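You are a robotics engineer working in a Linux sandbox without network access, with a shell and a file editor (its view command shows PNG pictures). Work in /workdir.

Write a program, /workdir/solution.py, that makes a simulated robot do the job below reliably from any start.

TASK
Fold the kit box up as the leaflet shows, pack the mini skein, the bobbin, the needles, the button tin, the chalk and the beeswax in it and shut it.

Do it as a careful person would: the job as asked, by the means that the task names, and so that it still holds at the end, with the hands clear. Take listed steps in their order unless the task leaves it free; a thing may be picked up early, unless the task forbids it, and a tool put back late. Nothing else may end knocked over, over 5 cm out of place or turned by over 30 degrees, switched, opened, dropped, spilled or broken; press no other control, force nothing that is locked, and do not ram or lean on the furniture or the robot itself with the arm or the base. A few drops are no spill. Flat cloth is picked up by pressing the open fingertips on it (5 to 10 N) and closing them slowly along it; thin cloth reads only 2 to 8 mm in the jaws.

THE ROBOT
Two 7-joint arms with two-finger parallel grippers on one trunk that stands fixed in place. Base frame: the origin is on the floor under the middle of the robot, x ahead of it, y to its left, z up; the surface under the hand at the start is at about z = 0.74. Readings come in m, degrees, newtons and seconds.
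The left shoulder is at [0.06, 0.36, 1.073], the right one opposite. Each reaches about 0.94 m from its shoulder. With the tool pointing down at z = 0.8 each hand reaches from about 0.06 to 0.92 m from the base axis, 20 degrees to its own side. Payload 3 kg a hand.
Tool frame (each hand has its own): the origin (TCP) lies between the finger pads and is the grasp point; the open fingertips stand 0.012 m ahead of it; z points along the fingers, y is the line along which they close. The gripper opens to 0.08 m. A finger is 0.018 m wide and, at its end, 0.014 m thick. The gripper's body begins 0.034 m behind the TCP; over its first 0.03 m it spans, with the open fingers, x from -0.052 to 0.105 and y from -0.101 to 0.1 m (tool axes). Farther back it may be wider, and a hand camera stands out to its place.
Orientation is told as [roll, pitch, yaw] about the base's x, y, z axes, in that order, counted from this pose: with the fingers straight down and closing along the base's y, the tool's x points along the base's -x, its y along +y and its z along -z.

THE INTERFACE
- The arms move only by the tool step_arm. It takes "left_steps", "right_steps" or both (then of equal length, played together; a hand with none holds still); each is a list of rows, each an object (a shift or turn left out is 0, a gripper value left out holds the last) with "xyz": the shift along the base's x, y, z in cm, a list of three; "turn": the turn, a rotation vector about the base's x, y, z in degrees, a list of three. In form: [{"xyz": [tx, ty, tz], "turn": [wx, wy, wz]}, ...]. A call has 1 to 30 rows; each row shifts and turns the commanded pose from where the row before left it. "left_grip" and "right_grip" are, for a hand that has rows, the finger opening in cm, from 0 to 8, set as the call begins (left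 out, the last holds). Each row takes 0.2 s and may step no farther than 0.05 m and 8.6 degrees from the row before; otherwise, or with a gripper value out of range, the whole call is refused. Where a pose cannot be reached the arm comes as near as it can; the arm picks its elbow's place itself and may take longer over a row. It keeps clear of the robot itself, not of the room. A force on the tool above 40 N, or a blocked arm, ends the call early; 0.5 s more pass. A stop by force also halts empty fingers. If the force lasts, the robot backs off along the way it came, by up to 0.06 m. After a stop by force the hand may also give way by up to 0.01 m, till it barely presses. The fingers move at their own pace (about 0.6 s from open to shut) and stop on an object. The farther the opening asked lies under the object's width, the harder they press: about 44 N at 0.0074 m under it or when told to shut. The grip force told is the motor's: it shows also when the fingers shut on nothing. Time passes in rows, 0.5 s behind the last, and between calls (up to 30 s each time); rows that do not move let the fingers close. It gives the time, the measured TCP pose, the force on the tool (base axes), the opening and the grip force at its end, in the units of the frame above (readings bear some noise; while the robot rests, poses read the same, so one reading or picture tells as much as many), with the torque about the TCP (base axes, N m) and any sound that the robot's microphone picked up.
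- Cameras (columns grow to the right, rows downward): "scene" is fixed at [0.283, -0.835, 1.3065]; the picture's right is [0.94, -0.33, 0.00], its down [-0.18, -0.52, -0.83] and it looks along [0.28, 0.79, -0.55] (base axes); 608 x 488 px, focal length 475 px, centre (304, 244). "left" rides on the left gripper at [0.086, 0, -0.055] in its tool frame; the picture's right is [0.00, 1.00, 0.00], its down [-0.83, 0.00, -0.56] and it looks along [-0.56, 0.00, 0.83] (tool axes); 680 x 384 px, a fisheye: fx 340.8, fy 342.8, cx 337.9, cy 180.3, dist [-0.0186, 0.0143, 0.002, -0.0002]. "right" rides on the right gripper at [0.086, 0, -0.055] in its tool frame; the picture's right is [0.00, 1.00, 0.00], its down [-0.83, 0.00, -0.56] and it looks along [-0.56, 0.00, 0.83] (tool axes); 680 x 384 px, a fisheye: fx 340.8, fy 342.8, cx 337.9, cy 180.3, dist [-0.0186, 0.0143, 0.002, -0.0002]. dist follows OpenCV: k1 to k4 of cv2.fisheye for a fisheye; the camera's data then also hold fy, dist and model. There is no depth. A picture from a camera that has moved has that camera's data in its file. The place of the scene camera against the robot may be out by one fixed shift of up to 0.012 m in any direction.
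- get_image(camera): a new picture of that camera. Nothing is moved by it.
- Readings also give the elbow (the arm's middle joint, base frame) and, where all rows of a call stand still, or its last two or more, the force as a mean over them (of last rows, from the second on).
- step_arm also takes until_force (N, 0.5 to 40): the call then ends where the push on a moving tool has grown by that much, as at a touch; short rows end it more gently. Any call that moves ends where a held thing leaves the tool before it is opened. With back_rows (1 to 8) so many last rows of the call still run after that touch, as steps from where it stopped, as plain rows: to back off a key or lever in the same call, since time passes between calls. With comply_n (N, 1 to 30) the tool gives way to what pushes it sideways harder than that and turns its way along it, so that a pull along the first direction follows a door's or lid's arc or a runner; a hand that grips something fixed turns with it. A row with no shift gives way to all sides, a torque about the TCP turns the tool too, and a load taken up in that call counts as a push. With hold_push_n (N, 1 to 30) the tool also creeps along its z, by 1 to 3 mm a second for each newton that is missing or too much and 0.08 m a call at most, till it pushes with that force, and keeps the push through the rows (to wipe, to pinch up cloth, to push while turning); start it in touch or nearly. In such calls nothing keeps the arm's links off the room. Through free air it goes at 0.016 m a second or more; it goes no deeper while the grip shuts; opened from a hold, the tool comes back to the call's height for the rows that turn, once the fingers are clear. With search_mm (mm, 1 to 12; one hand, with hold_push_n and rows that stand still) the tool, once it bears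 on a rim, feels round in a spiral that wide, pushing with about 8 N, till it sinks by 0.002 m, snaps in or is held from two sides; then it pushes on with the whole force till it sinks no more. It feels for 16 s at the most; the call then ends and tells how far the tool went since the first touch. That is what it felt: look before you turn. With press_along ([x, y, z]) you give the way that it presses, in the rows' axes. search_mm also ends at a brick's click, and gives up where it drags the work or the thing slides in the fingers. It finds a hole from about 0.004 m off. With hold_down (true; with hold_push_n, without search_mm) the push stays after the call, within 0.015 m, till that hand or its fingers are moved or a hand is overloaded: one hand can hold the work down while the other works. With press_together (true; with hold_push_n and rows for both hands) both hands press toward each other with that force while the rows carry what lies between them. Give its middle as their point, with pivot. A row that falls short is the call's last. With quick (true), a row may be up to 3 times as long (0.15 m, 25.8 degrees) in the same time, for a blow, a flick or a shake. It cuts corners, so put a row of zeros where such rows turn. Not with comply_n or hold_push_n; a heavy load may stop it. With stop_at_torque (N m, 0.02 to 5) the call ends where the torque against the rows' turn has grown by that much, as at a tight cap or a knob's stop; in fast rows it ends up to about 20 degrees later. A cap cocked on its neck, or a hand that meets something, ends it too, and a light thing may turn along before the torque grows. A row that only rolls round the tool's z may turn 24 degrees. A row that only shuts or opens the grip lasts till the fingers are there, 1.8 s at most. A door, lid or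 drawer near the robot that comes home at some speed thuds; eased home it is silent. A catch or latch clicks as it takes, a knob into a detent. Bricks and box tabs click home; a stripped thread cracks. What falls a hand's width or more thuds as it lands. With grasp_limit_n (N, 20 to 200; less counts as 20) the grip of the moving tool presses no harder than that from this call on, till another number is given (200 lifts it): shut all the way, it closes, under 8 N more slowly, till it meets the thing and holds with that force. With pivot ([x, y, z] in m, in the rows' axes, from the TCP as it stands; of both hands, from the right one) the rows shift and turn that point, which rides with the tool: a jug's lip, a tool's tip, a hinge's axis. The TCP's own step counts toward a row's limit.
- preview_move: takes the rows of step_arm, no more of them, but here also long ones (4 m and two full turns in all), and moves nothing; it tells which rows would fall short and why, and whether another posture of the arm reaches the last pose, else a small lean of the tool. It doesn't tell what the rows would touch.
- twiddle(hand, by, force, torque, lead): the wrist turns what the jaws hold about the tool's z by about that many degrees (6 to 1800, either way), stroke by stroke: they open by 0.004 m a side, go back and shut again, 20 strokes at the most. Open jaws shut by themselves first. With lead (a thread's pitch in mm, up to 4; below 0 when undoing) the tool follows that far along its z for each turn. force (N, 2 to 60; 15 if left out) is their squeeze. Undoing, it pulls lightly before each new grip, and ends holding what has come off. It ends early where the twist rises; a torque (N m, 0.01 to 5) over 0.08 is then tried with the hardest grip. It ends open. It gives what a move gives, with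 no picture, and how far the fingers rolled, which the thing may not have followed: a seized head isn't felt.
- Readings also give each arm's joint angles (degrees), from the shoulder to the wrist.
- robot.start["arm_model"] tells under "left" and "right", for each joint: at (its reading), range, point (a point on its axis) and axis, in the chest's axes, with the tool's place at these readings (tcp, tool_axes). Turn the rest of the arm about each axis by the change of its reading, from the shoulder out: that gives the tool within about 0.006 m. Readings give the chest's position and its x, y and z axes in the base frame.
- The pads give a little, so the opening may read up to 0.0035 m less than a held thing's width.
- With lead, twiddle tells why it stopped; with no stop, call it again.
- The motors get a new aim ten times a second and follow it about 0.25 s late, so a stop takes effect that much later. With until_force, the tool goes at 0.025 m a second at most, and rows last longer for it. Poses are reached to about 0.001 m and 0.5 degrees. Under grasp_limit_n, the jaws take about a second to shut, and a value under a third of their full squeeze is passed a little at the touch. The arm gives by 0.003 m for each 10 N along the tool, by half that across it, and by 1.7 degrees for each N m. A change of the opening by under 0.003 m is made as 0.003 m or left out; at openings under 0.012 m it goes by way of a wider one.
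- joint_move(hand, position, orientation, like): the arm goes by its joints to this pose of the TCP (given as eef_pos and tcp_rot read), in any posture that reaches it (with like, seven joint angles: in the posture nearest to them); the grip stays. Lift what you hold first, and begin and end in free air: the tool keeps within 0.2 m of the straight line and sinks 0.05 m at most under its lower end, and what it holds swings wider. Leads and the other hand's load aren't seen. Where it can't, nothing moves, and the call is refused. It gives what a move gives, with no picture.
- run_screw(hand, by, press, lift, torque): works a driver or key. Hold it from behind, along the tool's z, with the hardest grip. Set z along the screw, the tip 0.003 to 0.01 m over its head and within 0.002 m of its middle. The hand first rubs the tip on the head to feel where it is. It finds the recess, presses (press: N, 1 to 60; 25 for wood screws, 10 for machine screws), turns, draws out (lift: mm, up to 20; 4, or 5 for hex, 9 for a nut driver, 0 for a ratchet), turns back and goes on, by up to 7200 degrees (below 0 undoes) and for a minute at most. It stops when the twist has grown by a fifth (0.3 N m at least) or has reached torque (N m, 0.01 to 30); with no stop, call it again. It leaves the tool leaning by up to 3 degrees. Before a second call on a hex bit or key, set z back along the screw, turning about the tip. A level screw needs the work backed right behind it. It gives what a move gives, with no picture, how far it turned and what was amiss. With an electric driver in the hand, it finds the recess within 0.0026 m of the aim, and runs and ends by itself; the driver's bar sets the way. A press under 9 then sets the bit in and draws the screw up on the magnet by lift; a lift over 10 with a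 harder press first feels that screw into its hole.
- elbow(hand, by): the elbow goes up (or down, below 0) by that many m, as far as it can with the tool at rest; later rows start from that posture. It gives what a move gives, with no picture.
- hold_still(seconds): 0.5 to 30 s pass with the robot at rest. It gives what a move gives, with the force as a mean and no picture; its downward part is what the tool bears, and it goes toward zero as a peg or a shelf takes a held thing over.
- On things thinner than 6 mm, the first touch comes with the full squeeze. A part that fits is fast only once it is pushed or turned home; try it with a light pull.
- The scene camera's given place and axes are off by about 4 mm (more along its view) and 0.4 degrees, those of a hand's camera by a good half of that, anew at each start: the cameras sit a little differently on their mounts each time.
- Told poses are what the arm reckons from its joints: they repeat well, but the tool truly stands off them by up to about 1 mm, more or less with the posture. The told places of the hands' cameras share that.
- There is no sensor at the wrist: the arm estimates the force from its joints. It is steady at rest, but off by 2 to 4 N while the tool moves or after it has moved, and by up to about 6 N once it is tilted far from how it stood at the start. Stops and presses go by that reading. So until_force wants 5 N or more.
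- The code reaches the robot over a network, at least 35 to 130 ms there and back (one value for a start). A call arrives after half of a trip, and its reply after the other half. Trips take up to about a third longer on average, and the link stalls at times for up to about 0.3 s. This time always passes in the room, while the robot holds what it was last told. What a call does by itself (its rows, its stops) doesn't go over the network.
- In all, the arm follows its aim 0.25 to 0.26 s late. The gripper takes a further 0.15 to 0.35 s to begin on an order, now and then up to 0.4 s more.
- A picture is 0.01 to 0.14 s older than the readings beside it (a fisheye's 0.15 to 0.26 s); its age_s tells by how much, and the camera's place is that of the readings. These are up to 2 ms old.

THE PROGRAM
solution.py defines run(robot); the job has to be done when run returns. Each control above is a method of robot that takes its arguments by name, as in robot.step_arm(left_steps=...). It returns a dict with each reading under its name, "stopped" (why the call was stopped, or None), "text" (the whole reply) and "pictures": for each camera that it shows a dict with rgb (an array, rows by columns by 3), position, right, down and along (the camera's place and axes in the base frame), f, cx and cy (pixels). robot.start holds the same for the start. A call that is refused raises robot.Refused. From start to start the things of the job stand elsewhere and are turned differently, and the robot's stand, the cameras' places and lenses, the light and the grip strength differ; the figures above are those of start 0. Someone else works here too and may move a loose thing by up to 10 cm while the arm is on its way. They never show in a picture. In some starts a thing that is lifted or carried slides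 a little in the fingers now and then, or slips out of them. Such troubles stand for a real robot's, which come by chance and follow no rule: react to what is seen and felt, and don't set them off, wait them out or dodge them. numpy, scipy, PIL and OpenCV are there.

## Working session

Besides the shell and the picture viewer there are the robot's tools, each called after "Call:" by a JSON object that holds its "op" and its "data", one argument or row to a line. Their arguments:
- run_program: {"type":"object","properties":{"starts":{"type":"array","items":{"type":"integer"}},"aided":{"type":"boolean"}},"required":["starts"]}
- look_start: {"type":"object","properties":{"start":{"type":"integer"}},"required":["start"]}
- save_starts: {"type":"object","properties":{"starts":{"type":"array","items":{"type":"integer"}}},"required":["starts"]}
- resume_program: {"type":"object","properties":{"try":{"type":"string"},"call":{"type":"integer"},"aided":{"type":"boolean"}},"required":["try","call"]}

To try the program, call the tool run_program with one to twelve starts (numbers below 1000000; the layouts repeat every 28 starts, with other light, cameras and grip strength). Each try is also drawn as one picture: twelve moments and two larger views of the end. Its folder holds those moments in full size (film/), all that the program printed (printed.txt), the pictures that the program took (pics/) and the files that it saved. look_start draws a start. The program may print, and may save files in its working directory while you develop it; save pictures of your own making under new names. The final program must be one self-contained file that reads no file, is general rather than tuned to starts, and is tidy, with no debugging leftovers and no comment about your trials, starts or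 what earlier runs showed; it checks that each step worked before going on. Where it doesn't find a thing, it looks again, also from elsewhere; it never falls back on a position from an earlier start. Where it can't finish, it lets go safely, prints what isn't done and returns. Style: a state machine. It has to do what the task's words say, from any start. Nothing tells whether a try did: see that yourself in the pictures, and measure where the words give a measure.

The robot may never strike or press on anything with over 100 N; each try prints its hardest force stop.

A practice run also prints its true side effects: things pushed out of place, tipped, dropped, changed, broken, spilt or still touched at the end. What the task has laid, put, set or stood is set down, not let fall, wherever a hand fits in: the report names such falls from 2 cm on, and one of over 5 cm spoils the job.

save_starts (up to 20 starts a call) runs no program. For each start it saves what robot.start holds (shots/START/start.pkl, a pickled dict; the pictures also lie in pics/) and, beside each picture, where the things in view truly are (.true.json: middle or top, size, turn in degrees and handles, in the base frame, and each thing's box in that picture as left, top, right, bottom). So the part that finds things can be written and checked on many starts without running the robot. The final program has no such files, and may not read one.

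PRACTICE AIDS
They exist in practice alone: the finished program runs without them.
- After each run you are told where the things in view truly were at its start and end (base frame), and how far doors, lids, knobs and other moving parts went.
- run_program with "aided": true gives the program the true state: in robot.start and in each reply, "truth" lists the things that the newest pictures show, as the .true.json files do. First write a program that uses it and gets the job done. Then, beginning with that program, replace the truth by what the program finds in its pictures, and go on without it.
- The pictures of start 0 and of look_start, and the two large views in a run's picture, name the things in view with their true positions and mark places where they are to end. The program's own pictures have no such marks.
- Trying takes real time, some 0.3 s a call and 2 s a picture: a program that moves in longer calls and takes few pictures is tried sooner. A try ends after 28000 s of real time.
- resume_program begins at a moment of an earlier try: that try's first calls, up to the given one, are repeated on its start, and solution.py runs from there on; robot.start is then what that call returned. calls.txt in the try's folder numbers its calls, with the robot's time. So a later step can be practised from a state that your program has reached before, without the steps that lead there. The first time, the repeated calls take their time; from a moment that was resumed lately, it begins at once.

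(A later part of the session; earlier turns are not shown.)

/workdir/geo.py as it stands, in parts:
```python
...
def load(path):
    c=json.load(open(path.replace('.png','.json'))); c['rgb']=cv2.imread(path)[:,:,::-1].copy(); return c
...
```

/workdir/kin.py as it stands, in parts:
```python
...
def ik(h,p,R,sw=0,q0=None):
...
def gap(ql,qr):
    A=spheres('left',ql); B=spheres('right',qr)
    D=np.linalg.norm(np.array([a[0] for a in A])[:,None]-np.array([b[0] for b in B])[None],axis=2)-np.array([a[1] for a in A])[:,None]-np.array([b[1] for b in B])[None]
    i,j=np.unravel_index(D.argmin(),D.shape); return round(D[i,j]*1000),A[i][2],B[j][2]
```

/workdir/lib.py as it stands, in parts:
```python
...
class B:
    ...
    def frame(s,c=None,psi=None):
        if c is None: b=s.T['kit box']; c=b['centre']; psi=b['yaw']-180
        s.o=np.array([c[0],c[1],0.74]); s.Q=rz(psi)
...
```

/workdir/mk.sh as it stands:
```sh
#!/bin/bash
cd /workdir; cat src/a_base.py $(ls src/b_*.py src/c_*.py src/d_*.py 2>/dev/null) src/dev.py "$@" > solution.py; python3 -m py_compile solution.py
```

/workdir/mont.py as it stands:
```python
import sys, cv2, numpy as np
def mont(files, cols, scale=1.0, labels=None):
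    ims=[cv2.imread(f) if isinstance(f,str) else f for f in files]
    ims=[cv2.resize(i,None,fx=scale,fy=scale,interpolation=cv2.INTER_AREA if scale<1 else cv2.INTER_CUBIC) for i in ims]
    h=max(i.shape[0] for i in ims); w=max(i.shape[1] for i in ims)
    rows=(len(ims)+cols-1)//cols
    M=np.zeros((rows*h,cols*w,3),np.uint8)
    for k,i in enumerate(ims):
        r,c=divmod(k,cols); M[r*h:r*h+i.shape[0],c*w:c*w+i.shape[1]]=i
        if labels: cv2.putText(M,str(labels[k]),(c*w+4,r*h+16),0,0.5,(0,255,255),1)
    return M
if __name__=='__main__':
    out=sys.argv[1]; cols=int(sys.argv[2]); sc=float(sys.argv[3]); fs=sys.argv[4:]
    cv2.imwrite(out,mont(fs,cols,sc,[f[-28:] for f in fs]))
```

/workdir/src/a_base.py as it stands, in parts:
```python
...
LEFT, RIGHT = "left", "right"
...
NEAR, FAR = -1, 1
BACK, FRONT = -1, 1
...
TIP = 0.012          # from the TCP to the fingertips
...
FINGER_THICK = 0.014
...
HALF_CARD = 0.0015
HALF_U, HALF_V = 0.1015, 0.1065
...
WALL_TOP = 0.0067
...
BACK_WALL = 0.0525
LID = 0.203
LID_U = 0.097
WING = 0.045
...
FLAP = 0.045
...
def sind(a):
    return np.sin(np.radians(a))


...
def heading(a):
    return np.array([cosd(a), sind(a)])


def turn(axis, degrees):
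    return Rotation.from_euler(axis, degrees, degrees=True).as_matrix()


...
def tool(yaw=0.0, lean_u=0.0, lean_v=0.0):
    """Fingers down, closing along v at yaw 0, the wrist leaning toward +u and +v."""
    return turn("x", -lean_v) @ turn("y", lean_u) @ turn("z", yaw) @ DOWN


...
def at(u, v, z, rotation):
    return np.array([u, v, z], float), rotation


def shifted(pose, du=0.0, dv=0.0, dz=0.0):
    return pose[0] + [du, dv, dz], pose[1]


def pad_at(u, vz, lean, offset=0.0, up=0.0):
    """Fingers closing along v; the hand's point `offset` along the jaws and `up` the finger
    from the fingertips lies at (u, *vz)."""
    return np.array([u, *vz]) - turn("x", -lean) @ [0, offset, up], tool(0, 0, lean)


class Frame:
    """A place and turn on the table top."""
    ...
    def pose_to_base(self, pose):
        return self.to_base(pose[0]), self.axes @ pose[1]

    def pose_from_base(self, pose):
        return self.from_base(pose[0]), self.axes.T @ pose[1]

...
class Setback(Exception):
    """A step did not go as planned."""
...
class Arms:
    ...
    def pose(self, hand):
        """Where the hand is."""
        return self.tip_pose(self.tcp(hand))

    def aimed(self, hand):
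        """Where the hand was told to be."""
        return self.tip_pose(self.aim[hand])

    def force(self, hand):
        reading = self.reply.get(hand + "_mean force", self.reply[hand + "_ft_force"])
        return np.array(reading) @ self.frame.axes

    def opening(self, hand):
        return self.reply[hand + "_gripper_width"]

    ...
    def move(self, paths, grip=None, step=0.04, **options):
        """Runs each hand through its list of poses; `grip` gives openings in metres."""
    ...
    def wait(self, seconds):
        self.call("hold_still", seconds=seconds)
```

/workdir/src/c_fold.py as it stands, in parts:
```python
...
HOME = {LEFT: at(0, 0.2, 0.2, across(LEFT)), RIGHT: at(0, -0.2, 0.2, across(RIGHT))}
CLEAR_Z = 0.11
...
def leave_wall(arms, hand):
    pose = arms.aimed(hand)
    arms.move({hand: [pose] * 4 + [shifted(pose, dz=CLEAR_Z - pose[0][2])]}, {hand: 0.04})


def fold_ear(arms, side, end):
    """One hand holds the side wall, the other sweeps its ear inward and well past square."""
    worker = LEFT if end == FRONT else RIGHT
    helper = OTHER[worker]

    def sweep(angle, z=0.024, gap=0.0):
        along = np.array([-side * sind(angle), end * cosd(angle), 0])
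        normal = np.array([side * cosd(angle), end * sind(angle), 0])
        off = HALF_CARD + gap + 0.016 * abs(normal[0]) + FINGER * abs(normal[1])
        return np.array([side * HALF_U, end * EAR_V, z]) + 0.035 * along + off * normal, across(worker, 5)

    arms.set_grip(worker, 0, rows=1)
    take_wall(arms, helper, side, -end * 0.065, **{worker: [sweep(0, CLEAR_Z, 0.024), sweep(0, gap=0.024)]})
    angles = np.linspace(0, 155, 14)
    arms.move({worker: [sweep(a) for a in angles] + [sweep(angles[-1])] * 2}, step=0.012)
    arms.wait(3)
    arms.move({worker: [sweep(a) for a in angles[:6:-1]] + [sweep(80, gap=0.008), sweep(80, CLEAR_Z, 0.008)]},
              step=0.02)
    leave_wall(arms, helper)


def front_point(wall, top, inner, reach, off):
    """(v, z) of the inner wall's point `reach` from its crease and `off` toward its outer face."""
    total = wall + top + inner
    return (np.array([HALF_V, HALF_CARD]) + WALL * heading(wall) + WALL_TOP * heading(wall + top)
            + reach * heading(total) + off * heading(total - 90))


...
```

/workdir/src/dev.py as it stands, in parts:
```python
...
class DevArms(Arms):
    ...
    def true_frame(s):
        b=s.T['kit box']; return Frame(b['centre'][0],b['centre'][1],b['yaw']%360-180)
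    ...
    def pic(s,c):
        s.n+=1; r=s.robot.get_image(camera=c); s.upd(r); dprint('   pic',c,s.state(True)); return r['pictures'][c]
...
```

```bash
cd /workdir && cat > e.py <<'E'
LOUD=False
def main(a):
    a.frame=a.true_frame(); U=0
    G=lambda z,v=0.1035,l=0:pad_at(U,(v,z),l)
    def go(p,n=3,g=None,**k):
        a.move({LEFT:[p]*n},g,step=0.001,**k); print(a.clicked,(a.pose(LEFT)[0]*1000).round(1),a.force(LEFT).round(0),round(a.opening(LEFT)*1000,1),a.reply['left_gripper_force'],a.A['FW'],a.A['WT'],a.A['IW'])
    a.move({LEFT:[G(0.012)]},step=0.003)
    go(G(0.012),8,{LEFT:0.008})
    go(G(0.006)); go(G(0.001)); go(G(-0.001))
    if not a.clicked:
        go(G(-0.001),8,{LEFT:0.005})
        for v in (0.100,0.097,0.1035,0.107,0.110,0.1035): go(G(-0.001,v))
    go(G(0.014),3,{LEFT:0.03})
E
./mk.sh e.py; tail -3 runs/072_start5/calls.txt
```

```text
109 251.4 s step_arm
110 255.0 s hold_still
111 256.5 s step_arm
```

Call:
{"op": "resume_program", "data": {
  "try": "072_start5",
  "call": 111,
  "aided": true
}}

```text
start 5: the program ran to its end; ended at 285 s after 13 calls; force stops 0; side effects: none; picture: runs/074_start5/film.png
truly, at the start (base frame, m): kit box middle [0.52, -0.049, 0.741], turned -178.0 degrees; mini skein middle [0.419, 0.186, 0.75], turned 85.0 degrees; kit box inside top [0.52, -0.051, 0.743], turned -178.0 degrees; bobbin middle [0.54, 0.451, 0.75], turned 163.0 degrees; needles middle [0.577, 0.351, 0.748], turned 84.0 degrees; button tin middle [0.641, 0.221, 0.749], turned 156.0 degrees; chalk middle [0.461, 0.264, 0.748], turned 158.0 degrees; beeswax middle [0.628, 0.452, 0.748], turned 153.0 degrees; kit box front wall middle [0.516, 0.084, 0.741], turned to -0.0 degrees (shut 90.0, open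 0.0); kit box wall top middle [0.516, 0.114, 0.741], turned to -0.0 degrees (shut 90.0, open 0.0); kit box inner wall middle [0.515, 0.143, 0.741], turned to 0.0 degrees (shut 90.0, open 0.0); kit box left front ear middle [0.644, 0.087, 0.741], turned to -0.0 degrees (shut 90.0, open 0.0); kit box left side middle [0.648, -0.046, 0.741], turned to 0.0 degrees (shut 90.0, open 0.0); kit box right front ear middle [0.389, 0.08, 0.741], turned to -0.0 degrees (shut 90.0, open 0.0); kit box right side middle [0.392, -0.053, 0.741], turned to 0.0 degrees (shut 90.0, open 0.0); kit box back wall middle [0.524, -0.182, 0.741], turned to -0.0 degrees (shut 90.0, open 0.0)
truly, at the end (base frame, m): kit box middle [0.521, -0.117, 0.741], turned -180.0 degrees; mini skein middle [0.419, 0.186, 0.75], turned 85.0 degrees; kit box inside top [0.521, -0.119, 0.743], turned -180.0 degrees; needles middle [0.577, 0.351, 0.748], turned 84.0 degrees; button tin middle [0.641, 0.221, 0.749], turned 156.0 degrees; chalk middle [0.461, 0.264, 0.748], turned 158.0 degrees; kit box inner wall middle [0.52, -0.017, 0.769], turned to 95.3 degrees (shut 90.0, open 0.0); kit box front wall middle [0.52, -0.01, 0.768], turned to 89.5 degrees (shut 90.0, open 0.0); kit box wall top middle [0.52, -0.013, 0.795], turned to 83.8 degrees (shut 90.0, open 0.0); kit box right front ear middle [0.448, -0.014, 0.769], turned to 89.6 degrees (shut 90.0, open 0.0); kit box right side middle [0.419, -0.118, 0.768], turned to 89.0 degrees (shut 90.0, open 0.0); kit box left side middle [0.623, -0.116, 0.768], turned to 89.0 degrees (shut 90.0, open 0.0); kit box lid middle [0.522, -0.378, 0.741], turned to -0.0 degrees (shut 90.0, open 0.0); kit box back wall middle [0.522, -0.25, 0.741], turned to 0.0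 degrees (shut 90.0, open 0.0); kit box right back ear middle [0.414, -0.25, 0.768], turned to -10.1 degrees (shut 90.0, open 0.0); kit box left back ear middle [0.63, -0.248, 0.768], turned to -12.5 degrees (shut 90.0, open 0.0)
truly, parts that move: kit box front wall turns from 90 (shut) to 0 (open) degrees: -0 at the start, -0 to 89.9 on the way, 89.5 at the end; kit box wall top turns from 90 (shut) to 0 (open) degrees: -0 at the start, -0 to 83.8 on the way, 83.8 at the end; kit box inner wall turns from 90 (shut) to 0 (open) degrees: 0 at the start, 0 to 109.3 on the way, 95.3 at the end; kit box left front ear turns from 90 (shut) to 0 (open) degrees: -0 at the start, -0 to -0 on the way, -0 at the end; kit box left side turns from 90 (shut) to 0 (open) degrees: 0 at the start, 0 to 89 on the way, 89 at the end; kit box right front ear turns from 90 (shut) to 0 (open) degrees: -0 at the start, -0 to 89.6 on the way, 89.6 at the end; kit box right side turns from 90 (shut) to 0 (open) degrees: 0 at the start, 0 to 89 on the way, 89 at the end; kit box back wall turns from 90 (shut) to 0 (open) degrees: -0 at the start, -0.7 to -0 on the way, 0 at the end
False [  0.  103.3  12.4] [-0. -0.  2.] 10.1 8.7 89.9 69.4 109.2
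False [  0.8 102.8  11.4] [-1.  2. 13.] 10.1 8.5 89.9 69.4 109.3
False [  1.  102.8  11.3] [-5.  5. 24.] 10.1 8.8 89.9 69.4 109.3
False [  1.  102.7  11.2] [-7.  7. 28.] 10.1 9.6 89.9 69.4 109.3
True [  1.4 102.4  10.2] [-6.  5. 27.] 9.2 22.3 89.9 81.0 99.4
True [  2.1 100.9  10.2] [-4.  7. 27.] 9.2 22.3 89.9 81.0 99.4
True [ 3.2 97.4  9.9] [-2.  6. 25.] 9.2 22.5 89.9 81.1 99.3
True [ 2.9 98.2 10.1] [ 1. -8. 21.] 9.2 22.6 89.6 81.4 99.1
True [  2.5 101.   10.1] [ 0. -8. 21.] 9.2 22.2 89.6 81.5 98.9
True [  2.1 103.8  10. ] [ 0. -8. 21.] 9.2 22.1 89.6 81.7 98.8
True [  2.1 103.8  10. ] [-3.  5. 23.] 9.2 22.4 89.8 81.7 98.7
True [ -0.1 103.   14.7] [-0. -1.  2.] 30.2 0.1 89.5 83.8 95.3
END  | 1,0 y0 IW=95 FW=90 WT=84 RFE=90 RS=89 LS=89 LID=0 BW=0 RBE=-10 LBE=-12
```

```bash
cd /workdir
cat kin.py; cat v/k1.py; cat geo.py; ls v; cat shots/5/pics/*right*.true.json | head -c 1500
```

```text
import pickle,numpy as np
from scipy.spatial.transform import Rotation as Rot
from scipy.optimize import least_squares
S=pickle.load(open('/workdir/shots/5/start.pkl','rb')); M=S['arm_model']; C=np.array(S['chest position'])
def fk(h,q):
    m=M[h]; R=np.eye(3); t=np.zeros(3); P=[]; AX=[]
    for a,ax,p,qq in zip(m['at'],m['axis'],m['point'],q):
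        ax=np.array(ax)/np.linalg.norm(ax); p=np.array(p); P.append(R@p+t+C); AX.append(R@ax)
        Rj=Rot.from_rotvec(ax*np.radians(qq-a)).as_matrix()
        t=t+R@(p-Rj@p); R=R@Rj
    return R@np.array(m['tcp'])+t+C, R@np.array(m['tool_axes']).T, np.array(P), np.array(AX)
LO=np.array(M['left']['range'])[:,0]; HI=np.array(M['left']['range'])[:,1]
def step(h,q,p,R,n=30):
    q=np.array(q,float)
    for _ in range(n):
        t,Rt,P,A=fk(h,q); e=np.r_[p-t,Rot.from_matrix(R@Rt.T).as_rotvec()]
        if np.linalg.norm(e)<1e-4: break
        J=np.r_[np.cross(A,t-P).T,A.T]
        q=np.clip(q+np.degrees(J.T@np.linalg.solve(J@J.T+1e-4*np.eye(6),e)),LO,HI)
    return q,np.linalg.norm(e[:3])
def swivel(h,q):
    t,R,P,A=fk(h,q); s,e,w=P[1],P[3],P[5]; d=(w-s)/np.linalg.norm(w-s); up=np.array([0,0,1.])-d[2]*d; up/=np.linalg.norm(up)
    o=(e-s)-((e-s)@d)*d; return np.degrees(np.arctan2(o@np.cross(up,d),o@up))   # + = elbow to the left
def ik(h,p,R,sw=0,q0=None):
    if q0 is None:
        q0=np.array([0,20,0,100,0,60,-45.]); az=np.degrees(np.arctan2(p[1]-(.36 if h=='left' else -.36),p[0]-.06)); q0[0]=az*(-1 if h=='left' else 1)
        best=None
        for q7 in (-170,-90,0,80):
            q0[6]=q7; r=ik(h,p,R,sw,q0.copy())
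            if best is None or r[1]<best[1]-1e-5: best=r
        return best
    def f(q):
        t,Rt,_,_=fk(h,q); return np.r_[p-t,0.3*Rot.from_matrix(R@Rt.T).as_rotvec(),0.001*(swivel(h,q)-sw)]
    r=least_squares(f,np.clip(q0,LO+.1,HI-.1),bounds=(LO,HI),max_nfev=60); return r.x,np.linalg.norm(r.fun[:6])
def spheres(h,q):
    t,R,P,A=fk(h,q); out=[]
    for a,b,r,n in ((P[3],P[5],0.065,'fore'),(P[6]-R[:,2]*0.15,P[6]+R[:,2]*0.01,0.052,'flange'),(P[5],P[6]-R[:,2]*0.107,0.055,'wrist'),(t-R[:,2]*0.065-R[:,1]*0.07,t-R[:,2]*0.065+R[:,1]*0.07,0.035,'hand'),(t-R[:,2]*0.055+R[:,0]*0.086,t-R[:,2]*0.08+R[:,0]*0.03,0.022,'cam')):
        out+=[(a+(b-a)*s,r,n) for s in np.linspace(0,1,12)]
    return out
def gap(ql,qr):
    A=spheres('left',ql); B=spheres('right',qr)
    D=np.linalg.norm(np.array([a[0] for a in A])[:,None]-np.array([b[0] for b in B])[None],axis=2)-np.array([a[1] for a in A])[:,None]-np.array([b[1] for b in B])[None]
    i,j=np.unravel_index(D.argmin(),D.shape); return round(D[i,j]*1000),A[i][2],B[j][2]
import sys; sys.path.insert(0,'/workdir')
from kin import *
exec(open('/workdir/src/a_base.py').read())
np.set_printoptions(precision=0,suppress=True,linewidth=200)
def sol(h,fr,pose,sw=0):
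    p,R=fr.pose_to_base(pose); return ik(h,p-R[:,2]*TIP,R,sw)
def P(side,reach,z,tilt,own,v=0,l=10):
    lean = turn("x", -own * l) @ turn("y", -side * tilt)
    return np.array([side * reach, v, z]) + lean @ [-side * 0.04, 0, 0], tool(-90 * own, -side * tilt, own * l)
for xc,yc in ((0.40,-0.12),(0.51,-0.115),(0.605,-0.11),(0.662,-0.108)):
    fr=Frame(xc,yc,0)
    for sw in (0,-25):
      for tilt in (5,12):
        ql,el=sol('left',fr,P(-1,0.135,0.025,tilt,1)); qr,er=sol('right',fr,at(0.163,0,0.004,tool(0,0,-17)),sw)
        m=f'x{xc} sw{sw} tilt{tilt} near {gap(ql,qr)} e{el:.3f},{er:.3f}'
        ql,el=sol('left',fr,at(-0.112,0,0.001,tool(0,-9,0))); qr,er=sol('right',fr,P(1,0.135,0.025,tilt,-1),sw)
        print(m,'far',gap(ql,qr),f'e{el:.3f},{er:.3f}')
for xc in (0.4,0.5,0.6):
    fr=Frame(xc,-0.12,0)
    print(xc,sol('left',fr,at(0,0.2,0.2,across(LEFT)))[0],sol('right',fr,at(0,-0.2,0.2,across(RIGHT)),-20)[0])
import numpy as np, cv2, json
def load(path):
    c=json.load(open(path.replace('.png','.json'))); c['rgb']=cv2.imread(path)[:,:,::-1].copy(); return c
def project(c,P):
    P=np.asarray(P,float)-np.array(c['position'])
    x=P@np.array(c['right']); y=P@np.array(c['down']); z=P@np.array(c['along'])
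    if c.get('model')=='fisheye':
        r=np.hypot(x,y)+1e-12; t=np.arctan2(r,z); k=c['dist']; t2=t*t
        d=t*(1+t2*(k[0]+t2*(k[1]+t2*(k[2]+t2*k[3]))))
        return np.stack([c['cx']+c['f']*d*x/r, c['cy']+c['fy']*d*y/r],-1)
    return np.stack([c['cx']+c['f']*x/z, c['cy']+c['f']*y/z],-1)
def ortho(c,x0,x1,y0,y1,z,res):
    # rows: x decreasing downward ; cols: y decreasing rightward
    X,Y=np.meshgrid(np.arange(x1,x0,-res),np.arange(y1,y0,-res),indexing='ij')
    uv=project(c,np.stack([X,Y,np.full_like(X,z)],-1)).astype(np.float32)
    return cv2.remap(c['rgb'],uv[...,0],uv[...,1],cv2.INTER_CUBIC)
def ray(c,uv):
    uv=np.asarray(uv,float); x=(uv[...,0]-c['cx'])/c['f']; y=(uv[...,1]-c['cy'])/c.get('fy',c['f'])
    if c.get('model')=='fisheye':
        d=np.hypot(x,y)+1e-12; t=d.copy(); k=c['dist']
        for _ in range(8):
            t2=t*t; t=d/(1+t2*(k[0]+t2*(k[1]+t2*(k[2]+t2*k[3]))))
        v=np.stack([np.sin(t)*x/d,np.sin(t)*y/d,np.cos(t)],-1)
    else: v=np.stack([x,y,np.ones_like(x)],-1)
    return v@np.array([c['right'],c['down'],c['along']])
def back(c,uv,z):
    d=ray(c,uv); p=np.array(c['position']); return p+d*((z-p[2])/d[...,2])[...,None]
a.png
b.png
e_front.py
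k1.py
m.png
m1.png
m2.png
m3.png
{"time_s": 0.0, "things": [{"name": "kit box", "centre": [0.52, -0.049, 0.741], "size": [0.203, 0.213, 0.003], "yaw": -178.0, "tilt": 0, "foot_top_z": [0.74, 0.743], "box": [152, -50, 371, 134]}, {"name": "mini skein", "centre": [0.419, 0.186, 0.75], "size": [0.035, 0.065, 0.02], "yaw": 85.0, "tilt": 0, "foot_top_z": [0.74, 0.76], "box": [460, -69, 516, 4]}, {"name": "kit box inside", "top": [0.52, -0.051, 0.743], "size": [0.176, 0.176], "yaw": -178.0}, {"name": "bobbin", "centre": [0.54, 0.451, 0.75], "size": [0.034, 0.034, 0.021], "yaw": 163.0, "tilt": 0, "foot_top_z": [0.74, 0.761], "box": [614, 76, 642, 109]}, {"name": "needles", "centre": [0.577, 0.351, 0.748], "size": [0.024, 0.08, 0.016], "yaw": 84.0, "tilt": 0, "foot_top_z": [0.74, 0.756], "box": [551, 74, 597, 139]}, {"name": "button tin", "centre": [0.641, 0.221, 0.749], "size": [0.046, 0.046, 0.018], "yaw": 156.0, "tilt": 0, "foot_top_z": [0.74, 0.758], "box": [468, 126, 505, 164]}, {"name": "chalk", "centre": [0.461, 0.264, 0.748], "size": [0.04, 0.052, 0.017], "yaw": 158.0, "tilt": 0, "foot_top_z": [0.74, 0.757], "box": [509, -17, 572, 44]}, {"name": "beeswax", "centre": [0.628, 0.452, 0.748], "size": [0.04, 0.035, 0.017], "yaw": 153.0, "tilt": 0, "foot_top_z": [0.74, 0.757], "box": [597, 129, 623, 159]}, {"name": "kit box front wall", "centre": [0.516, 0.084, 0.741], "moves": "turns", "axis": [1.0, 0.03, 0.0], "pivot": [0.517, 0.057, 0.741], "now": -0.0, "shut_open": [90.0, 0.0], "box": [362, -52, 432, 127]}, {"
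```

```bash
cd /workdir && cat > v/lay.py <<'E'
import json,glob,numpy as np
ITEMS=['mini skein','bobbin','needles','button tin','chalk','beeswax']
def truth(s):
    T={}
    for f in glob.glob(f'/workdir/shots/{s}/pics/*.true.json'):
        for t in json.load(open(f))['things']: T[t['name']]=t
    return T
if __name__=='__main__':
  for s in range(28):
    T=truth(s); b=T['kit box']
    print(s,b['centre'][:2],round(b['yaw']%360-180),' '.join(f"{n[:3]}({T[n]['centre'][0]:.2f},{T[n]['centre'][1]:.2f})" for n in sorted((n for n in ITEMS if n in T),key=lambda n:T[n]['centre'][1])), [n for n in T if n not in ITEMS and not n.startswith('kit')])
E
python3 v/lay.py; python3 mont.py v/m.png 4 0.62 $(for s in 0 1 2 3 6 9 16 17; do echo shots/$s/pics/*scene.png; done)
```

```text
0 [0.595, -0.046] -26 bee(0.74,0.21) bob(0.76,0.31) min(0.51,0.35) cha(0.65,0.38) but(0.52,0.45) nee(0.66,0.51) []
1 [0.615, -0.036] 11 bee(0.72,0.19) cha(0.81,0.22) nee(0.69,0.26) min(0.59,0.27) bob(0.72,0.33) but(0.48,0.42) []
2 [0.547, 0.022] -27 bee(0.37,0.24) nee(0.63,0.31) but(0.43,0.32) min(0.72,0.39) bob(0.64,0.40) cha(0.51,0.44) []
3 [0.449, -0.016] 10 bob(0.57,0.23) bee(0.42,0.25) min(0.42,0.37) cha(0.52,0.37) but(0.61,0.45) nee(0.49,0.48) []
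4 [0.468, -0.138] -4 cha(0.42,0.22) bee(0.57,0.26) but(0.44,0.30) bob(0.35,0.31) nee(0.69,0.34) min(0.40,0.40) []
5 [0.52, -0.049] 2 min(0.42,0.19) but(0.64,0.22) cha(0.46,0.26) nee(0.58,0.35) bob(0.54,0.45) bee(0.63,0.45) []
6 [0.549, -0.043] -11 bob(0.36,0.14) bee(0.70,0.21) min(0.63,0.23) but(0.45,0.27) cha(0.63,0.32) nee(0.54,0.37) []
7 [0.564, -0.014] -15 nee(0.43,0.25) bob(0.54,0.32) bee(0.73,0.35) but(0.50,0.40) cha(0.41,0.43) min(0.63,0.51) []
8 [0.411, -0.091] 1 but(0.34,0.18) bob(0.51,0.26) nee(0.62,0.30) bee(0.33,0.31) cha(0.44,0.33) min(0.57,0.41) []
9 [0.522, 0.031] -8 cha(0.41,0.30) bee(0.60,0.32) but(0.71,0.32) min(0.52,0.40) bob(0.64,0.49) nee(0.53,0.50) []
10 [0.525, -0.114] -14 bee(0.46,0.14) cha(0.75,0.19) but(0.50,0.26) nee(0.60,0.28) bob(0.71,0.31) min(0.47,0.39) []
11 [0.656, -0.079] -17 but(0.51,0.16) bee(0.66,0.18) min(0.56,0.27) nee(0.65,0.27) cha(0.61,0.36) bob(0.70,0.39) []
12 [0.486, -0.038] -2 nee(0.47,0.25) min(0.30,0.25) bob(0.59,0.27) but(0.40,0.32) bee(0.63,0.35) cha(0.47,0.41) []
13 [0.503, -0.155] -7 but(0.35,0.14) nee(0.48,0.18) bob(0.64,0.28) cha(0.36,0.32) bee(0.59,0.40) min(0.45,0.41) []
14 [0.415, -0.053] 31 bee(0.65,0.18) bob(0.27,0.19) min(0.43,0.23) cha(0.33,0.28) but(0.42,0.34) nee(0.51,0.36) []
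15 [0.457, -0.117] -13 min(0.35,0.19) bee(0.51,0.20) bob(0.49,0.28) cha(0.51,0.35) but(0.31,0.42) nee(0.59,0.43) []
16 [0.701, -0.059] 4 but(0.51,0.16) bee(0.52,0.25) min(0.61,0.34) bob(0.69,0.42) nee(0.54,0.43) cha(0.66,0.51) []
17 [0.39, -0.028] 0 cha(0.54,0.21) bee(0.30,0.28) but(0.51,0.30) min(0.38,0.31) bob(0.34,0.39) nee(0.42,0.42) []
18 [0.464, -0.003] -8 bob(0.30,0.24) bee(0.64,0.26) min(0.53,0.27) nee(0.43,0.33) but(0.34,0.39) cha(0.57,0.40) []
19 [0.595, -0.059] 20 but(0.56,0.22) bob(0.63,0.27) cha(0.71,0.27) nee(0.59,0.36) min(0.78,0.40) bee(0.64,0.46) []
20 [0.415, -0.021] 8 cha(0.45,0.28) min(0.33,0.29) but(0.57,0.34) bee(0.64,0.35) bob(0.39,0.38) nee(0.48,0.44) []
21 [0.527, -0.071] -31 min(0.65,0.20) bob(0.55,0.22) bee(0.47,0.23) but(0.38,0.26) cha(0.45,0.30) nee(0.62,0.39) []
22 [0.589, -0.073] -30 cha(0.49,0.18) min(0.68,0.22) bob(0.53,0.28) nee(0.72,0.31) but(0.44,0.31) bee(0.64,0.38) []
23 [0.535, -0.03] -13 cha(0.69,0.20) but(0.43,0.23) bee(0.61,0.26) bob(0.55,0.27) nee(0.80,0.28) min(0.72,0.30) []
24 [0.449, 0.038] 3 bob(0.28,0.26) cha(0.64,0.31) min(0.50,0.33) but(0.36,0.36) nee(0.49,0.41) bee(0.47,0.51) []
25 [0.549, -0.07] -15 bob(0.68,0.19) bee(0.48,0.20) nee(0.42,0.20) min(0.56,0.23) but(0.49,0.37) cha(0.57,0.38) []
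26 [0.454, -0.079] 12 min(0.54,0.21) nee(0.34,0.24) cha(0.53,0.31) but(0.33,0.33) bee(0.67,0.34) bob(0.44,0.36) []
27 [0.506, -0.125] -13 bee(0.40,0.17) min(0.55,0.17) cha(0.38,0.27) nee(0.54,0.36) bob(0.39,0.39) but(0.35,0.45) []
```

View /workdir/v/m.png

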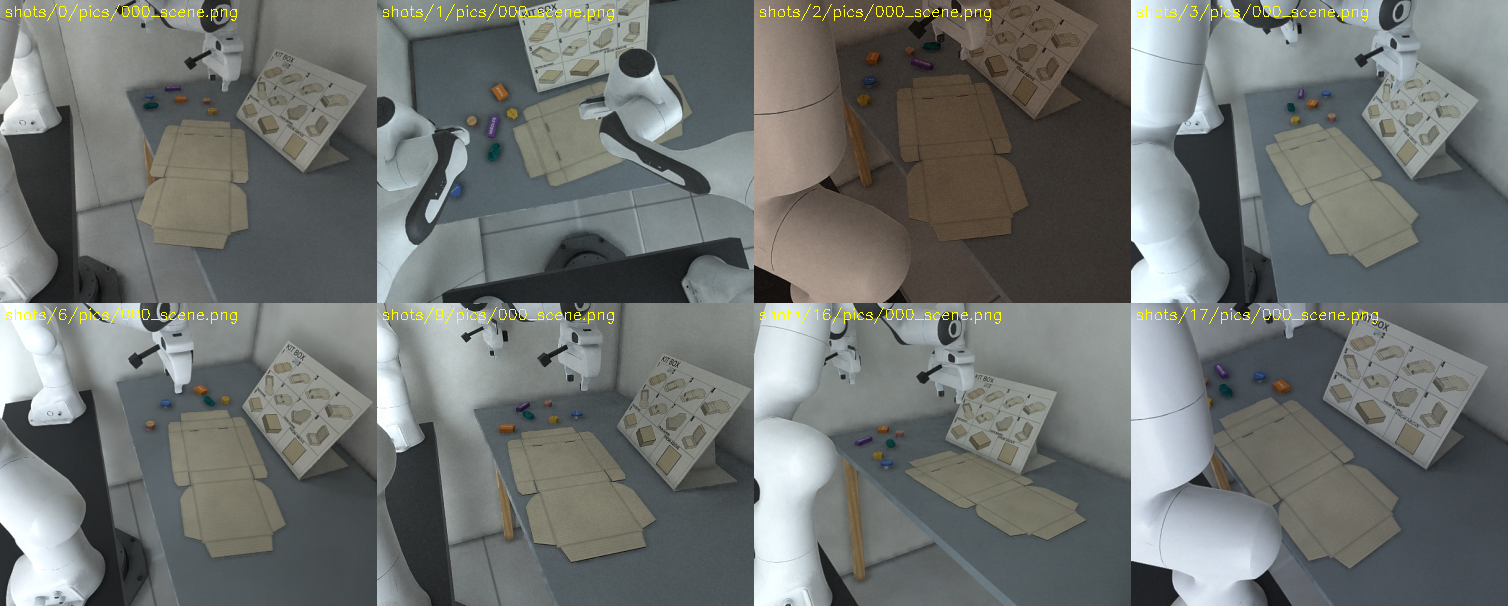

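```bash
cd /workdir && cat > v/k2.py <<'E'
import sys; sys.path.insert(0,'/workdir')
from kin import *
exec(open('/workdir/src/a_base.py').read())
np.set_printoptions(precision=0,suppress=True,linewidth=200)
def sol(h,fr,pose,sw=0):
    p,R=fr.pose_to_base(pose); return ik(h,p-R[:,2]*TIP,R,sw)
def P(side,reach,z,tilt,own,v=-0.26,l=10):
    lean = turn("x", -own * l) @ turn("y", -side * tilt)
    return np.array([side * reach, v, z]) + lean @ [-side * 0.04, 0, 0], tool(-90 * own, -side * tilt, own * l)
for xc in (0.40,0.5,0.605):
  for yc in (0.02,-0.03,-0.08):
    fr=Frame(xc,yc,0)
    for sw in (-25,-45):
        tilt=10
        ql,el=sol('left',fr,P(-1,0.125,0.02,tilt,1)); qr,er=sol('right',fr,at(0.151,-0.26,0.004,tool(0,0,-17)),sw)
        m=f'x{xc} y{yc} sw{sw} near {gap(ql,qr)} e{el:.3f},{er:.3f} q4 {ql[3]:.0f}'
        ql,el=sol('left',fr,at(-0.108,-0.26,0.001,tool(0,-9,0))); qr,er=sol('right',fr,P(1,0.125,0.02,tilt,-1),sw)
        m+=f' far {gap(ql,qr)} e{el:.3f},{er:.3f} q4 {ql[3]:.0f}'
        ql,el=sol('left',fr,at(-0.06,-0.26,0.01,tool())); qr,er=sol('right',fr,at(0.151,-0.26,0.004,tool(0,0,-17)),sw)
        print(m,'over',gap(ql,qr),f'e{el:.3f} q4 {ql[3]:.0f}')
E
python3 v/k2.py
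```

```text
x0.4 y0.02 sw-25 near (18, 'hand', 'cam') e0.000,0.000 q4 104 far (43, 'flange', 'hand') e0.000,0.000 q4 105 over (37, 'wrist', 'fore') e0.000 q4 99
x0.4 y0.02 sw-45 near (18, 'hand', 'cam') e0.000,0.000 q4 104 far (43, 'flange', 'hand') e0.000,0.000 q4 105 over (60, 'flange', 'cam') e0.000 q4 99
x0.4 y-0.03 sw-25 near (18, 'hand', 'cam') e0.000,0.000 q4 92 far (43, 'flange', 'hand') e0.000,0.000 q4 93 over (24, 'flange', 'fore') e0.000 q4 85
x0.4 y-0.03 sw-45 near (18, 'hand', 'cam') e0.000,0.000 q4 92 far (43, 'flange', 'hand') e0.000,0.000 q4 93 over (60, 'flange', 'cam') e0.000 q4 85
x0.4 y-0.08 sw-25 near (18, 'hand', 'cam') e0.000,0.000 q4 78 far (43, 'flange', 'hand') e0.000,0.000 q4 77 over (10, 'flange', 'fore') e0.000 q4 68
x0.4 y-0.08 sw-45 near (18, 'hand', 'cam') e0.000,0.000 q4 78 far (43, 'flange', 'hand') e0.000,0.000 q4 77 over (45, 'wrist', 'fore') e0.000 q4 68
x0.5 y0.02 sw-25 near (18, 'hand', 'cam') e0.000,0.000 q4 91 far (43, 'flange', 'hand') e0.000,0.000 q4 95 over (15, 'flange', 'fore') e0.000 q4 84
x0.5 y0.02 sw-45 near (18, 'hand', 'cam') e0.000,0.000 q4 91 far (43, 'flange', 'hand') e0.000,0.000 q4 95 over (49, 'wrist', 'fore') e0.000 q4 84
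x0.5 y-0.03 sw-25 near (18, 'hand', 'cam') e0.000,0.000 q4 77 far (38, 'wrist', 'fore') e0.000,0.000 q4 81 over (3, 'flange', 'fore') e0.000 q4 68
x0.5 y-0.03 sw-45 near (18, 'hand', 'cam') e0.000,0.000 q4 77 far (43, 'flange', 'hand') e0.000,0.000 q4 81 over (38, 'wrist', 'fore') e0.000 q4 68
x0.5 y-0.08 sw-25 near (18, 'hand', 'cam') e0.000,0.000 q4 58 far (20, 'flange', 'fore') e0.000,0.000 q4 63 over (-10, 'flange', 'fore') e0.000 q4 37
x0.5 y-0.08 sw-45 near (18, 'hand', 'cam') e0.000,0.000 q4 58 far (40, 'wrist', 'fore') e0.000,0.000 q4 63 over (25, 'wrist', 'fore') e0.000 q4 37
x0.605 y0.02 sw-25 near (18, 'hand', 'cam') e0.000,0.000 q4 68 far (14, 'wrist', 'fore') e0.000,0.000 q4 79 over (-7, 'flange', 'fore') e0.000 q4 59
x0.605 y0.02 sw-45 near (18, 'hand', 'cam') e0.000,0.000 q4 68 far (38, 'wrist', 'fore') e0.000,0.000 q4 79 over (21, 'wrist', 'fore') e0.000 q4 59
x0.605 y-0.03 sw-25 near (15, 'wrist', 'fore') e0.000,0.000 q4 44 far (1, 'flange', 'fore') e0.000,0.000 q4 61 over (-6, 'flange', 'fore') e0.009 q4 27
x0.605 y-0.03 sw-45 near (18, 'hand', 'cam') e0.000,0.000 q4 44 far (27, 'wrist', 'fore') e0.000,0.000 q4 61 over (22, 'wrist', 'fore') e0.009 q4 27
x0.605 y-0.08 sw-25 near (34, 'wrist', 'fore') e0.026,0.000 q4 27 far (-3, 'flange', 'fore') e0.009,0.000 q4 27 over (20, 'flange', 'fore') e0.044 q4 27
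x0.605 y-0.08 sw-45 near (40, 'hand', 'cam') e0.026,0.000 q4 27 far (25, 'wrist', 'fore') e0.009,0.000 q4 27 over (47, 'wrist', 'fore') e0.044 q4 27
```

```bash
cd /workdir && python3 - <<'E'
s=open('src/c_fold.py').read()
s+='''

def roll_front(arms):
    """With the right hand still on the near wall, the left one bends the wall top over the
    ears first, then swings the inner wall down and takes the double wall in its jaws."""
    u, half = -0.05, 0.02

    def back(wall, top, inner, reach, lean, lead=0.0):
        off = HALF_CARD - lead + FINGER_THICK / 2 * abs(sind(wall + top + inner + lean))
        return pad_at(u, front_point(wall, top, inner, reach, off), lean, -half - FINGER_THICK / 2)

    def pad(total, lean, thick=0.0):
        return pad_at(u, front_point(90, 90, total - 180, 0.04, HALF_CARD), lean, -half - thick)

    arms.move({LEFT: [pad_at(u, (0.215, 0.05), 25, -half - FINGER_THICK / 2)]
               + [back(wall, 0, 0, 0.024, 25) for wall in range(40, 100, 10)]}, step=0.01)
    arms.move({LEFT: [back(90, top, 5, np.interp(top, [30, 90], [0.018, 0.026]),
                           np.interp(top, [30, 90], [25, 15]), 0.004) for top in range(3, 93, 3)]}, step=0.005)
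    arms.move({LEFT: [back(90, 80, inner, 0.036, 12, 0.002) for inner in range(20, 53, 3)]
               + [pad(222, 10, 0.004), pad(230, 6), pad(240, 3), pad(250, 0), pad(250, 0)]}, step=0.002)
    arms.move({LEFT: [front_grip(u, 0.0135)] * 8}, {LEFT: 0}, step=0.002)


def front_grip(u, z, dv=0.0):
    return at(u, HALF_V - WALL_TOP / 2 + dv, z, tool())


def latch_front(arms):
    """The jaws squeeze the inner wall over the slots and the palm presses its tabs home."""
    u = arms.aimed(LEFT)[0][0]
    for rock in (0.003, 0.006, 0.006):
        for _ in range(4):
            if arms.opening(LEFT) < 0.01:
                break
            arms.move({LEFT: [front_grip(u, z) for z in (0.016, 0.008, 0.008, 0.0135)]}, {LEFT: 0}, step=0.002)
        arms.move({LEFT: [front_grip(u, 0.0125)] * 3}, {LEFT: 0.014})
        arms.move({LEFT: [front_grip(u, 0)] + [front_grip(u, -0.001)] * 3}, {LEFT: 0.005}, step=0.002)
        if not arms.clicked:
            arms.move({LEFT: [front_grip(u, -0.001, dv) for dv in (-rock, rock, 0)]}, step=0.001)
        arms.move({LEFT: [front_grip(u, 0.0115)]}, step=0.004)
        if arms.clicked:
            return
    raise Setback("the tabs did not click")


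def slide_tray(arms, goal):
    """The left hand, holding the front wall, takes the tray to `goal` and lets go."""
    pose = arms.aimed(LEFT)
    arms.move({LEFT: [arms.frame.pose_from_base(goal.pose_to_base(pose))] * 2}, step=0.02)
    arms.frame = goal
    arms.move({LEFT: [pose] * 4 + [shifted(pose, dz=CLEAR_Z)]}, {LEFT: 0.024})


def lid_point(wall, lid=0.0, reach=LID, off=0.0):
    """(v, z) of the lid's point `reach` from its crease and `off` toward its outer face."""
    return (np.array([-HALF_V, HALF_CARD]) + BACK_WALL * heading(180 - wall)
            + reach * heading(180 - wall - lid) + off * heading(270 - wall - lid))


def flap_grip(wall, lean=0.0, u=0.0):
    """Holds the flap while the lid stands at that angle."""
    return pad_at(u, lid_point(wall) + 0.026 * heading(90 - lean), lean)


def raise_lid(arms):
    """The left hand, on the near wall, tips the tray so that a right finger gets under the
    flap. That hand stands back wall and lid up, then lays them back by the flap, which folds."""
    u, half, roll = -0.05, 0.02, 11
    pivot = np.array([LID_U + WING, 0, 0])
    edge_rise = (pivot[0] - u) * sind(roll)
    held = arms.aimed(LEFT)

    def hold(share):
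        rotation = turn("y", roll * share)
        return pivot + rotation @ (held[0] - pivot), rotation @ held[1]

    def scoop(angle, lean, z=0.0):
        if angle + lean < 90:
            return pad_at(u, lid_point(angle, 0, LID + FLAP, HALF_CARD) + [0, z], -lean, -half, 0.016)
        return pad_at(u, lid_point(angle, 0, LID + FLAP - 0.018, HALF_CARD), -lean, -half)

    under = scoop(0, 30, edge_rise)
    arms.move({RIGHT: [shifted(under, dv=-0.03, dz=0.1)]}, {RIGHT: 2 * half})
    arms.move({LEFT: [hold(1)] * 3}, step=0.01)
    arms.move({RIGHT: [shifted(under, dv=-0.03, dz=0.03), shifted(under, dv=-0.025), shifted(under, dv=0.001)]},
              step=0.02)
    shares = np.linspace(1, 0, 7)[1:]
    rise = np.degrees(edge_rise / (BACK_WALL + LID + FLAP))
    arms.move({RIGHT: [scoop(rise * (1 - s), 30, edge_rise * s) for s in shares], LEFT: [hold(s) for s in shares]})
    arms.move({RIGHT: [scoop(a, np.interp(a, [55, 88], [30, 0])) for a in (*range(10, 90, 5), 88)]}, step=0.02)
    arms.move({RIGHT: [flap_grip(90, 0, u)] * 7}, {RIGHT: 0})
    if not 0.001 < arms.opening(RIGHT) < 0.006:
        raise Setback("the flap is not in the jaws")
    arms.move({RIGHT: [flap_grip(a, 0, u) for a in range(85, -5, -5)] + [flap_grip(-0.3, 8, u)] * 5}, step=0.02)
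    pose = flap_grip(0, 0, u)
    arms.move({RIGHT: [pose] * 4 + [shifted(pose, dz=CLEAR_Z)]}, {RIGHT: 0.08})
    leave_wall(arms, LEFT)
'''
s=s.replace('''    arms.move({worker: [sweep(a) for a in angles[:6:-1]] + [sweep(80, gap=0.008), sweep(80, CLEAR_Z, 0.008)]},
              step=0.02)
    leave_wall(arms, helper)
''','''    arms.move({worker: [sweep(a) for a in angles[:6:-1]] + [sweep(80, gap=0.008), sweep(80, CLEAR_Z, 0.008)]},
              step=0.02)
''').replace('''"""One hand holds the side wall, the other sweeps its ear inward and well past square."""''','''"""One hand takes the side wall and keeps it, the other sweeps its ear well past square."""''')
open('src/c_fold.py','w').write(s)
E
cat > e.py <<'E'
LOUD=True
def main(a):
    a.frame=Frame(0.517,-0.117,0)
    roll_front(a); latch_front(a); leave_wall(a,RIGHT); a.move({RIGHT:[HOME[RIGHT]]})
    slide_tray(a,Frame(0.517,-0.01,0)); a.frame=a.true_frame()
    fold_ear(a,FAR,BACK); leave_wall(a,LEFT); a.frame=a.true_frame()
    fold_ear(a,NEAR,BACK); a.pic('scene')
    raise_lid(a); a.wait(2); a.pic('scene'); a.pic('right')
E
./mk.sh e.py; tail -2 runs/067_start5/calls.txt
```

```text
80 196.2 s hold_still
81 199.5 s step_arm
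```

Call:
{"op": "resume_program", "data": {
  "try": "067_start5",
  "call": 81,
  "aided": true
}}

```text
start 5: the program ran to its end; ended at 311 s after 41 calls; force stops 0; side effects: none; picture: runs/075_start5/film.png
truly, at the start (base frame, m): kit box middle [0.52, -0.049, 0.741], turned -178.0 degrees; mini skein middle [0.419, 0.186, 0.75], turned 85.0 degrees; kit box inside top [0.52, -0.051, 0.743], turned -178.0 degrees; bobbin middle [0.54, 0.451, 0.75], turned 163.0 degrees; needles middle [0.577, 0.351, 0.748], turned 84.0 degrees; button tin middle [0.641, 0.221, 0.749], turned 156.0 degrees; chalk middle [0.461, 0.264, 0.748], turned 158.0 degrees; beeswax middle [0.628, 0.452, 0.748], turned 153.0 degrees; kit box front wall middle [0.516, 0.084, 0.741], turned to -0.0 degrees (shut 90.0, open 0.0); kit box wall top middle [0.516, 0.114, 0.741], turned to -0.0 degrees (shut 90.0, open 0.0); kit box inner wall middle [0.515, 0.143, 0.741], turned to 0.0 degrees (shut 90.0, open 0.0); kit box left front ear middle [0.644, 0.087, 0.741], turned to -0.0 degrees (shut 90.0, open 0.0); kit box left side middle [0.648, -0.046, 0.741], turned to 0.0 degrees (shut 90.0, open 0.0); kit box right front ear middle [0.389, 0.08, 0.741], turned to -0.0 degrees (shut 90.0, open 0.0); kit box right side middle [0.392, -0.053, 0.741], turned to 0.0 degrees (shut 90.0, open 0.0); kit box back wall middle [0.524, -0.182, 0.741], turned to -0.0 degrees (shut 90.0, open 0.0)
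truly, at the end (base frame, m): kit box middle [0.517, -0.01, 0.741], turned -180.0 degrees; mini skein middle [0.419, 0.186, 0.75], turned 85.0 degrees; kit box inside top [0.517, -0.011, 0.743], turned -180.0 degrees; needles middle [0.577, 0.351, 0.748], turned 84.0 degrees; button tin middle [0.641, 0.221, 0.749], turned 156.0 degrees; chalk middle [0.461, 0.264, 0.748], turned 158.0 degrees; kit box right front ear middle [0.445, 0.094, 0.768], turned to 89.6 degrees (shut 90.0, open 0.0); kit box right side middle [0.416, -0.01, 0.768], turned to 90.0 degrees (shut 90.0, open 0.0); kit box wall top middle [0.517, 0.094, 0.795], turned to 81.4 degrees (shut 90.0, open 0.0); kit box lid flap middle [0.517, -0.386, 0.765], turned to 50.0 degrees (shut 90.0, open 0.0); kit box inner wall middle [0.517, 0.09, 0.769], turned to 97.7 degrees (shut 90.0, open 0.0); kit box front wall middle [0.517, 0.097, 0.768], turned to 89.5 degrees (shut 90.0, open 0.0); kit box lid middle [0.517, -0.271, 0.746], turned to -1.7 degrees (shut 90.0, open 0.0); kit box right lid wing middle [0.399, -0.275, 0.747], turned to 1.0 degrees (shut 90.0, open 0.0); kit box right back ear middle [0.445, -0.112, 0.768], turned to 92.0 degrees (shut 90.0, open 0.0); kit box left front ear middle [0.589, 0.094, 0.768], turned to 89.6 degrees (shut 90.0, open 0.0)
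truly, parts that move: kit box front wall turns from 90 (shut) to 0 (open) degrees: -0 at the start, -0 to 90.9 on the way, 89.5 at the end; kit box wall top turns from 90 (shut) to 0 (open) degrees: -0 at the start, -0 to 97.6 on the way, 81.4 at the end; kit box inner wall turns from 90 (shut) to 0 (open) degrees: 0 at the start, 0 to 107.7 on the way, 97.7 at the end; kit box left front ear turns from 90 (shut) to 0 (open) degrees: -0 at the start, -0 to 101.1 on the way, 89.6 at the end; kit box left side turns from 90 (shut) to 0 (open) degrees: 0 at the start, 0 to 90.7 on the way, 89.7 at the end; kit box right front ear turns from 90 (shut) to 0 (open) degrees: -0 at the start, -0 to 101 on the way, 89.6 at the end; kit box right side turns from 90 (shut) to 0 (open) degrees: 0 at the start, 0 to 90.2 on the way, 90 at the end; kit box back wall turns from 90 (shut) to 0 (open) degrees: -0 at the start, -0.4 to 0.2 on the way, -0 at the end
-50,104,13 F0,-3,2 w14.0 s-3 | 0,0 y0 RS=90 IW=102 WT=77 LS=89
228s #8 latch_fron L -49,103,10 F-6,3,27 w9.2 s-3 [heard: click, click] | 1,-1 y0 IW=99 WT=81
230s #9 latch_fron L -50,103,11 F-0,-3,2 w9.2 s-3 | 0,0 y0 
232s #10 leave_wall R -102,-74,110 F-0,-2,-0 w39.5 s-1 | 0,0 y0 
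234s #11 main R 0,-200,201 F-0,-1,1 w39.5 s-4 | 0,0 y0 
236s #12 slide_tray L -50,210,12 F-0,-2,1 w9.2 s-2 | 0,107 y0 
238s #13 slide_tray L -50,104,122 F-0,-2,1 w24.4 s-1 | 0,0 y0 IW=98 LW=1
240s #14 fold_ear R 0,-307,201 F1,-1,1 s-4 | 0,0 y0 
243s #15 take_wall L 105,65,25 F-1,-2,3 w40.3 s8 R 143,-138,24 F1,-2,-0 s14 | 0,0 y0 LBE=-12
245s #16 take_wall L 102,65,25 F-1,-2,4 w2.8 s8 | 0,0 y0 LS=90
250s #17 fold_ear R 68,-79,24 F-0,-1,1 s2 | 0,0 y0 LBE=158
253s #18 fold_ear L 102,66,25 F-0,-3,3 w2.5 s8 R 68,-79,24 F-0,-1,1 s2 | 0,0 y0 
257s #19 fold_ear R 70,-130,109 F-0,-2,1 s2 | 0,1 y0 LBE=91
259s #20 leave_wall L 101,66,110 F-0,-2,2 w39.8 s7 | 0,1 y0 
260s #21 fold_ear R 71,-130,110 F1,-1,0 s2 | 0,0 y0 
262s #22 take_wall L -105,65,25 F-2,-2,4 w39.8 s9 R -143,-138,24 F-0,-0,0 s-2 | 0,0 y0 
264s #23 take_wall L -102,66,25 F-1,-1,2 w2.8 s9 | 0,-1 y0 
268s #24 fold_ear R -69,-79,24 F1,-2,1 s1 | 0,-1 y0 RBE=160
272s #25 fold_ear L -102,66,25 F-1,-1,3 w2.5 s9 R -69,-79,24 F1,-2,1 s1 | 0,-1 y0 
275s #26 fold_ear R -70,-130,110 F0,-1,-0 s1 | 0,0 y0 RBE=92
   pic scene  | 0,-1 y0 RBE=92 RS=90 BW=0 IW=98 WT=81 RFE=90 FW=90 RW=1 LID=0 LBE=91 LFE=90 LS=90 FL=0 LW=1
278s #28 raise_lid R -50,-411,134 F1,-1,-0 w40.0 s2 | 0,0 y0 
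280s #29 raise_lid L -92,66,71 F-0,-2,2 w2.5 s7 | 3,-1 y0 t11 
282s #30 raise_lid R -50,-381,34 F1,-5,-0 w40.6 s8 | 3,1 y0 t11 
284s #31 raise_lid R -50,-379,32 F-2,-2,-0 w40.0 s8 L -101,66,26 F-1,-0,3 w2.8 s9 | 1,0 y0 LID=4
292s #33 raise_lid R -50,-98,286 F1,-3,-0 w40.0 s2 | 0,-1 y0 LID=12 FL=2
294s #34 raise_lid R -50,-106,284 F-1,-2,2 w2.8 s2 | 0,-1 y0 LID=10 FL=-2
304s #36 raise_lid R -50,-359,28 F-1,-5,5 w2.8 s8 | 0,0 y0 LID=-1 FL=98
306s #37 raise_lid R -50,-362,138 F0,-2,0 s-1 | 0,-1 y0 LID=-2 FL=50
308s #38 leave_wall L -102,66,111 F0,-2,0 w39.8 s3 | 0,-1 y0 
311s #39 main L -102,66,110 F-1,-2,0 w39.8 s3 R -50,-361,138 F-1,-2,1 s-1 | 0,-1 y0 
   pic scene  | 0,-1 y0 RBE=92 RS=90 BW=0 IW=98 WT=81 RFE=90 FW=90 RW=1 LID=-2 LBE=91 LFE=90 LS=90 FL=50 LW=1
   pic right  | 0,-1 y0 RBE=92 RS=90 BW=0 IW=98 WT=81 RFE=90 FW=90 RW=1 LID=-2 LBE=91 LFE=90 LS=90 FL=50 LW=1
END  | 0,-1 y0 RBE=92 RS=90 BW=0 IW=98 WT=81 RFE=90 FW=90 RW=1 LID=-2 LBE=91 LFE=90 LS=90 FL=50 LW=1
```

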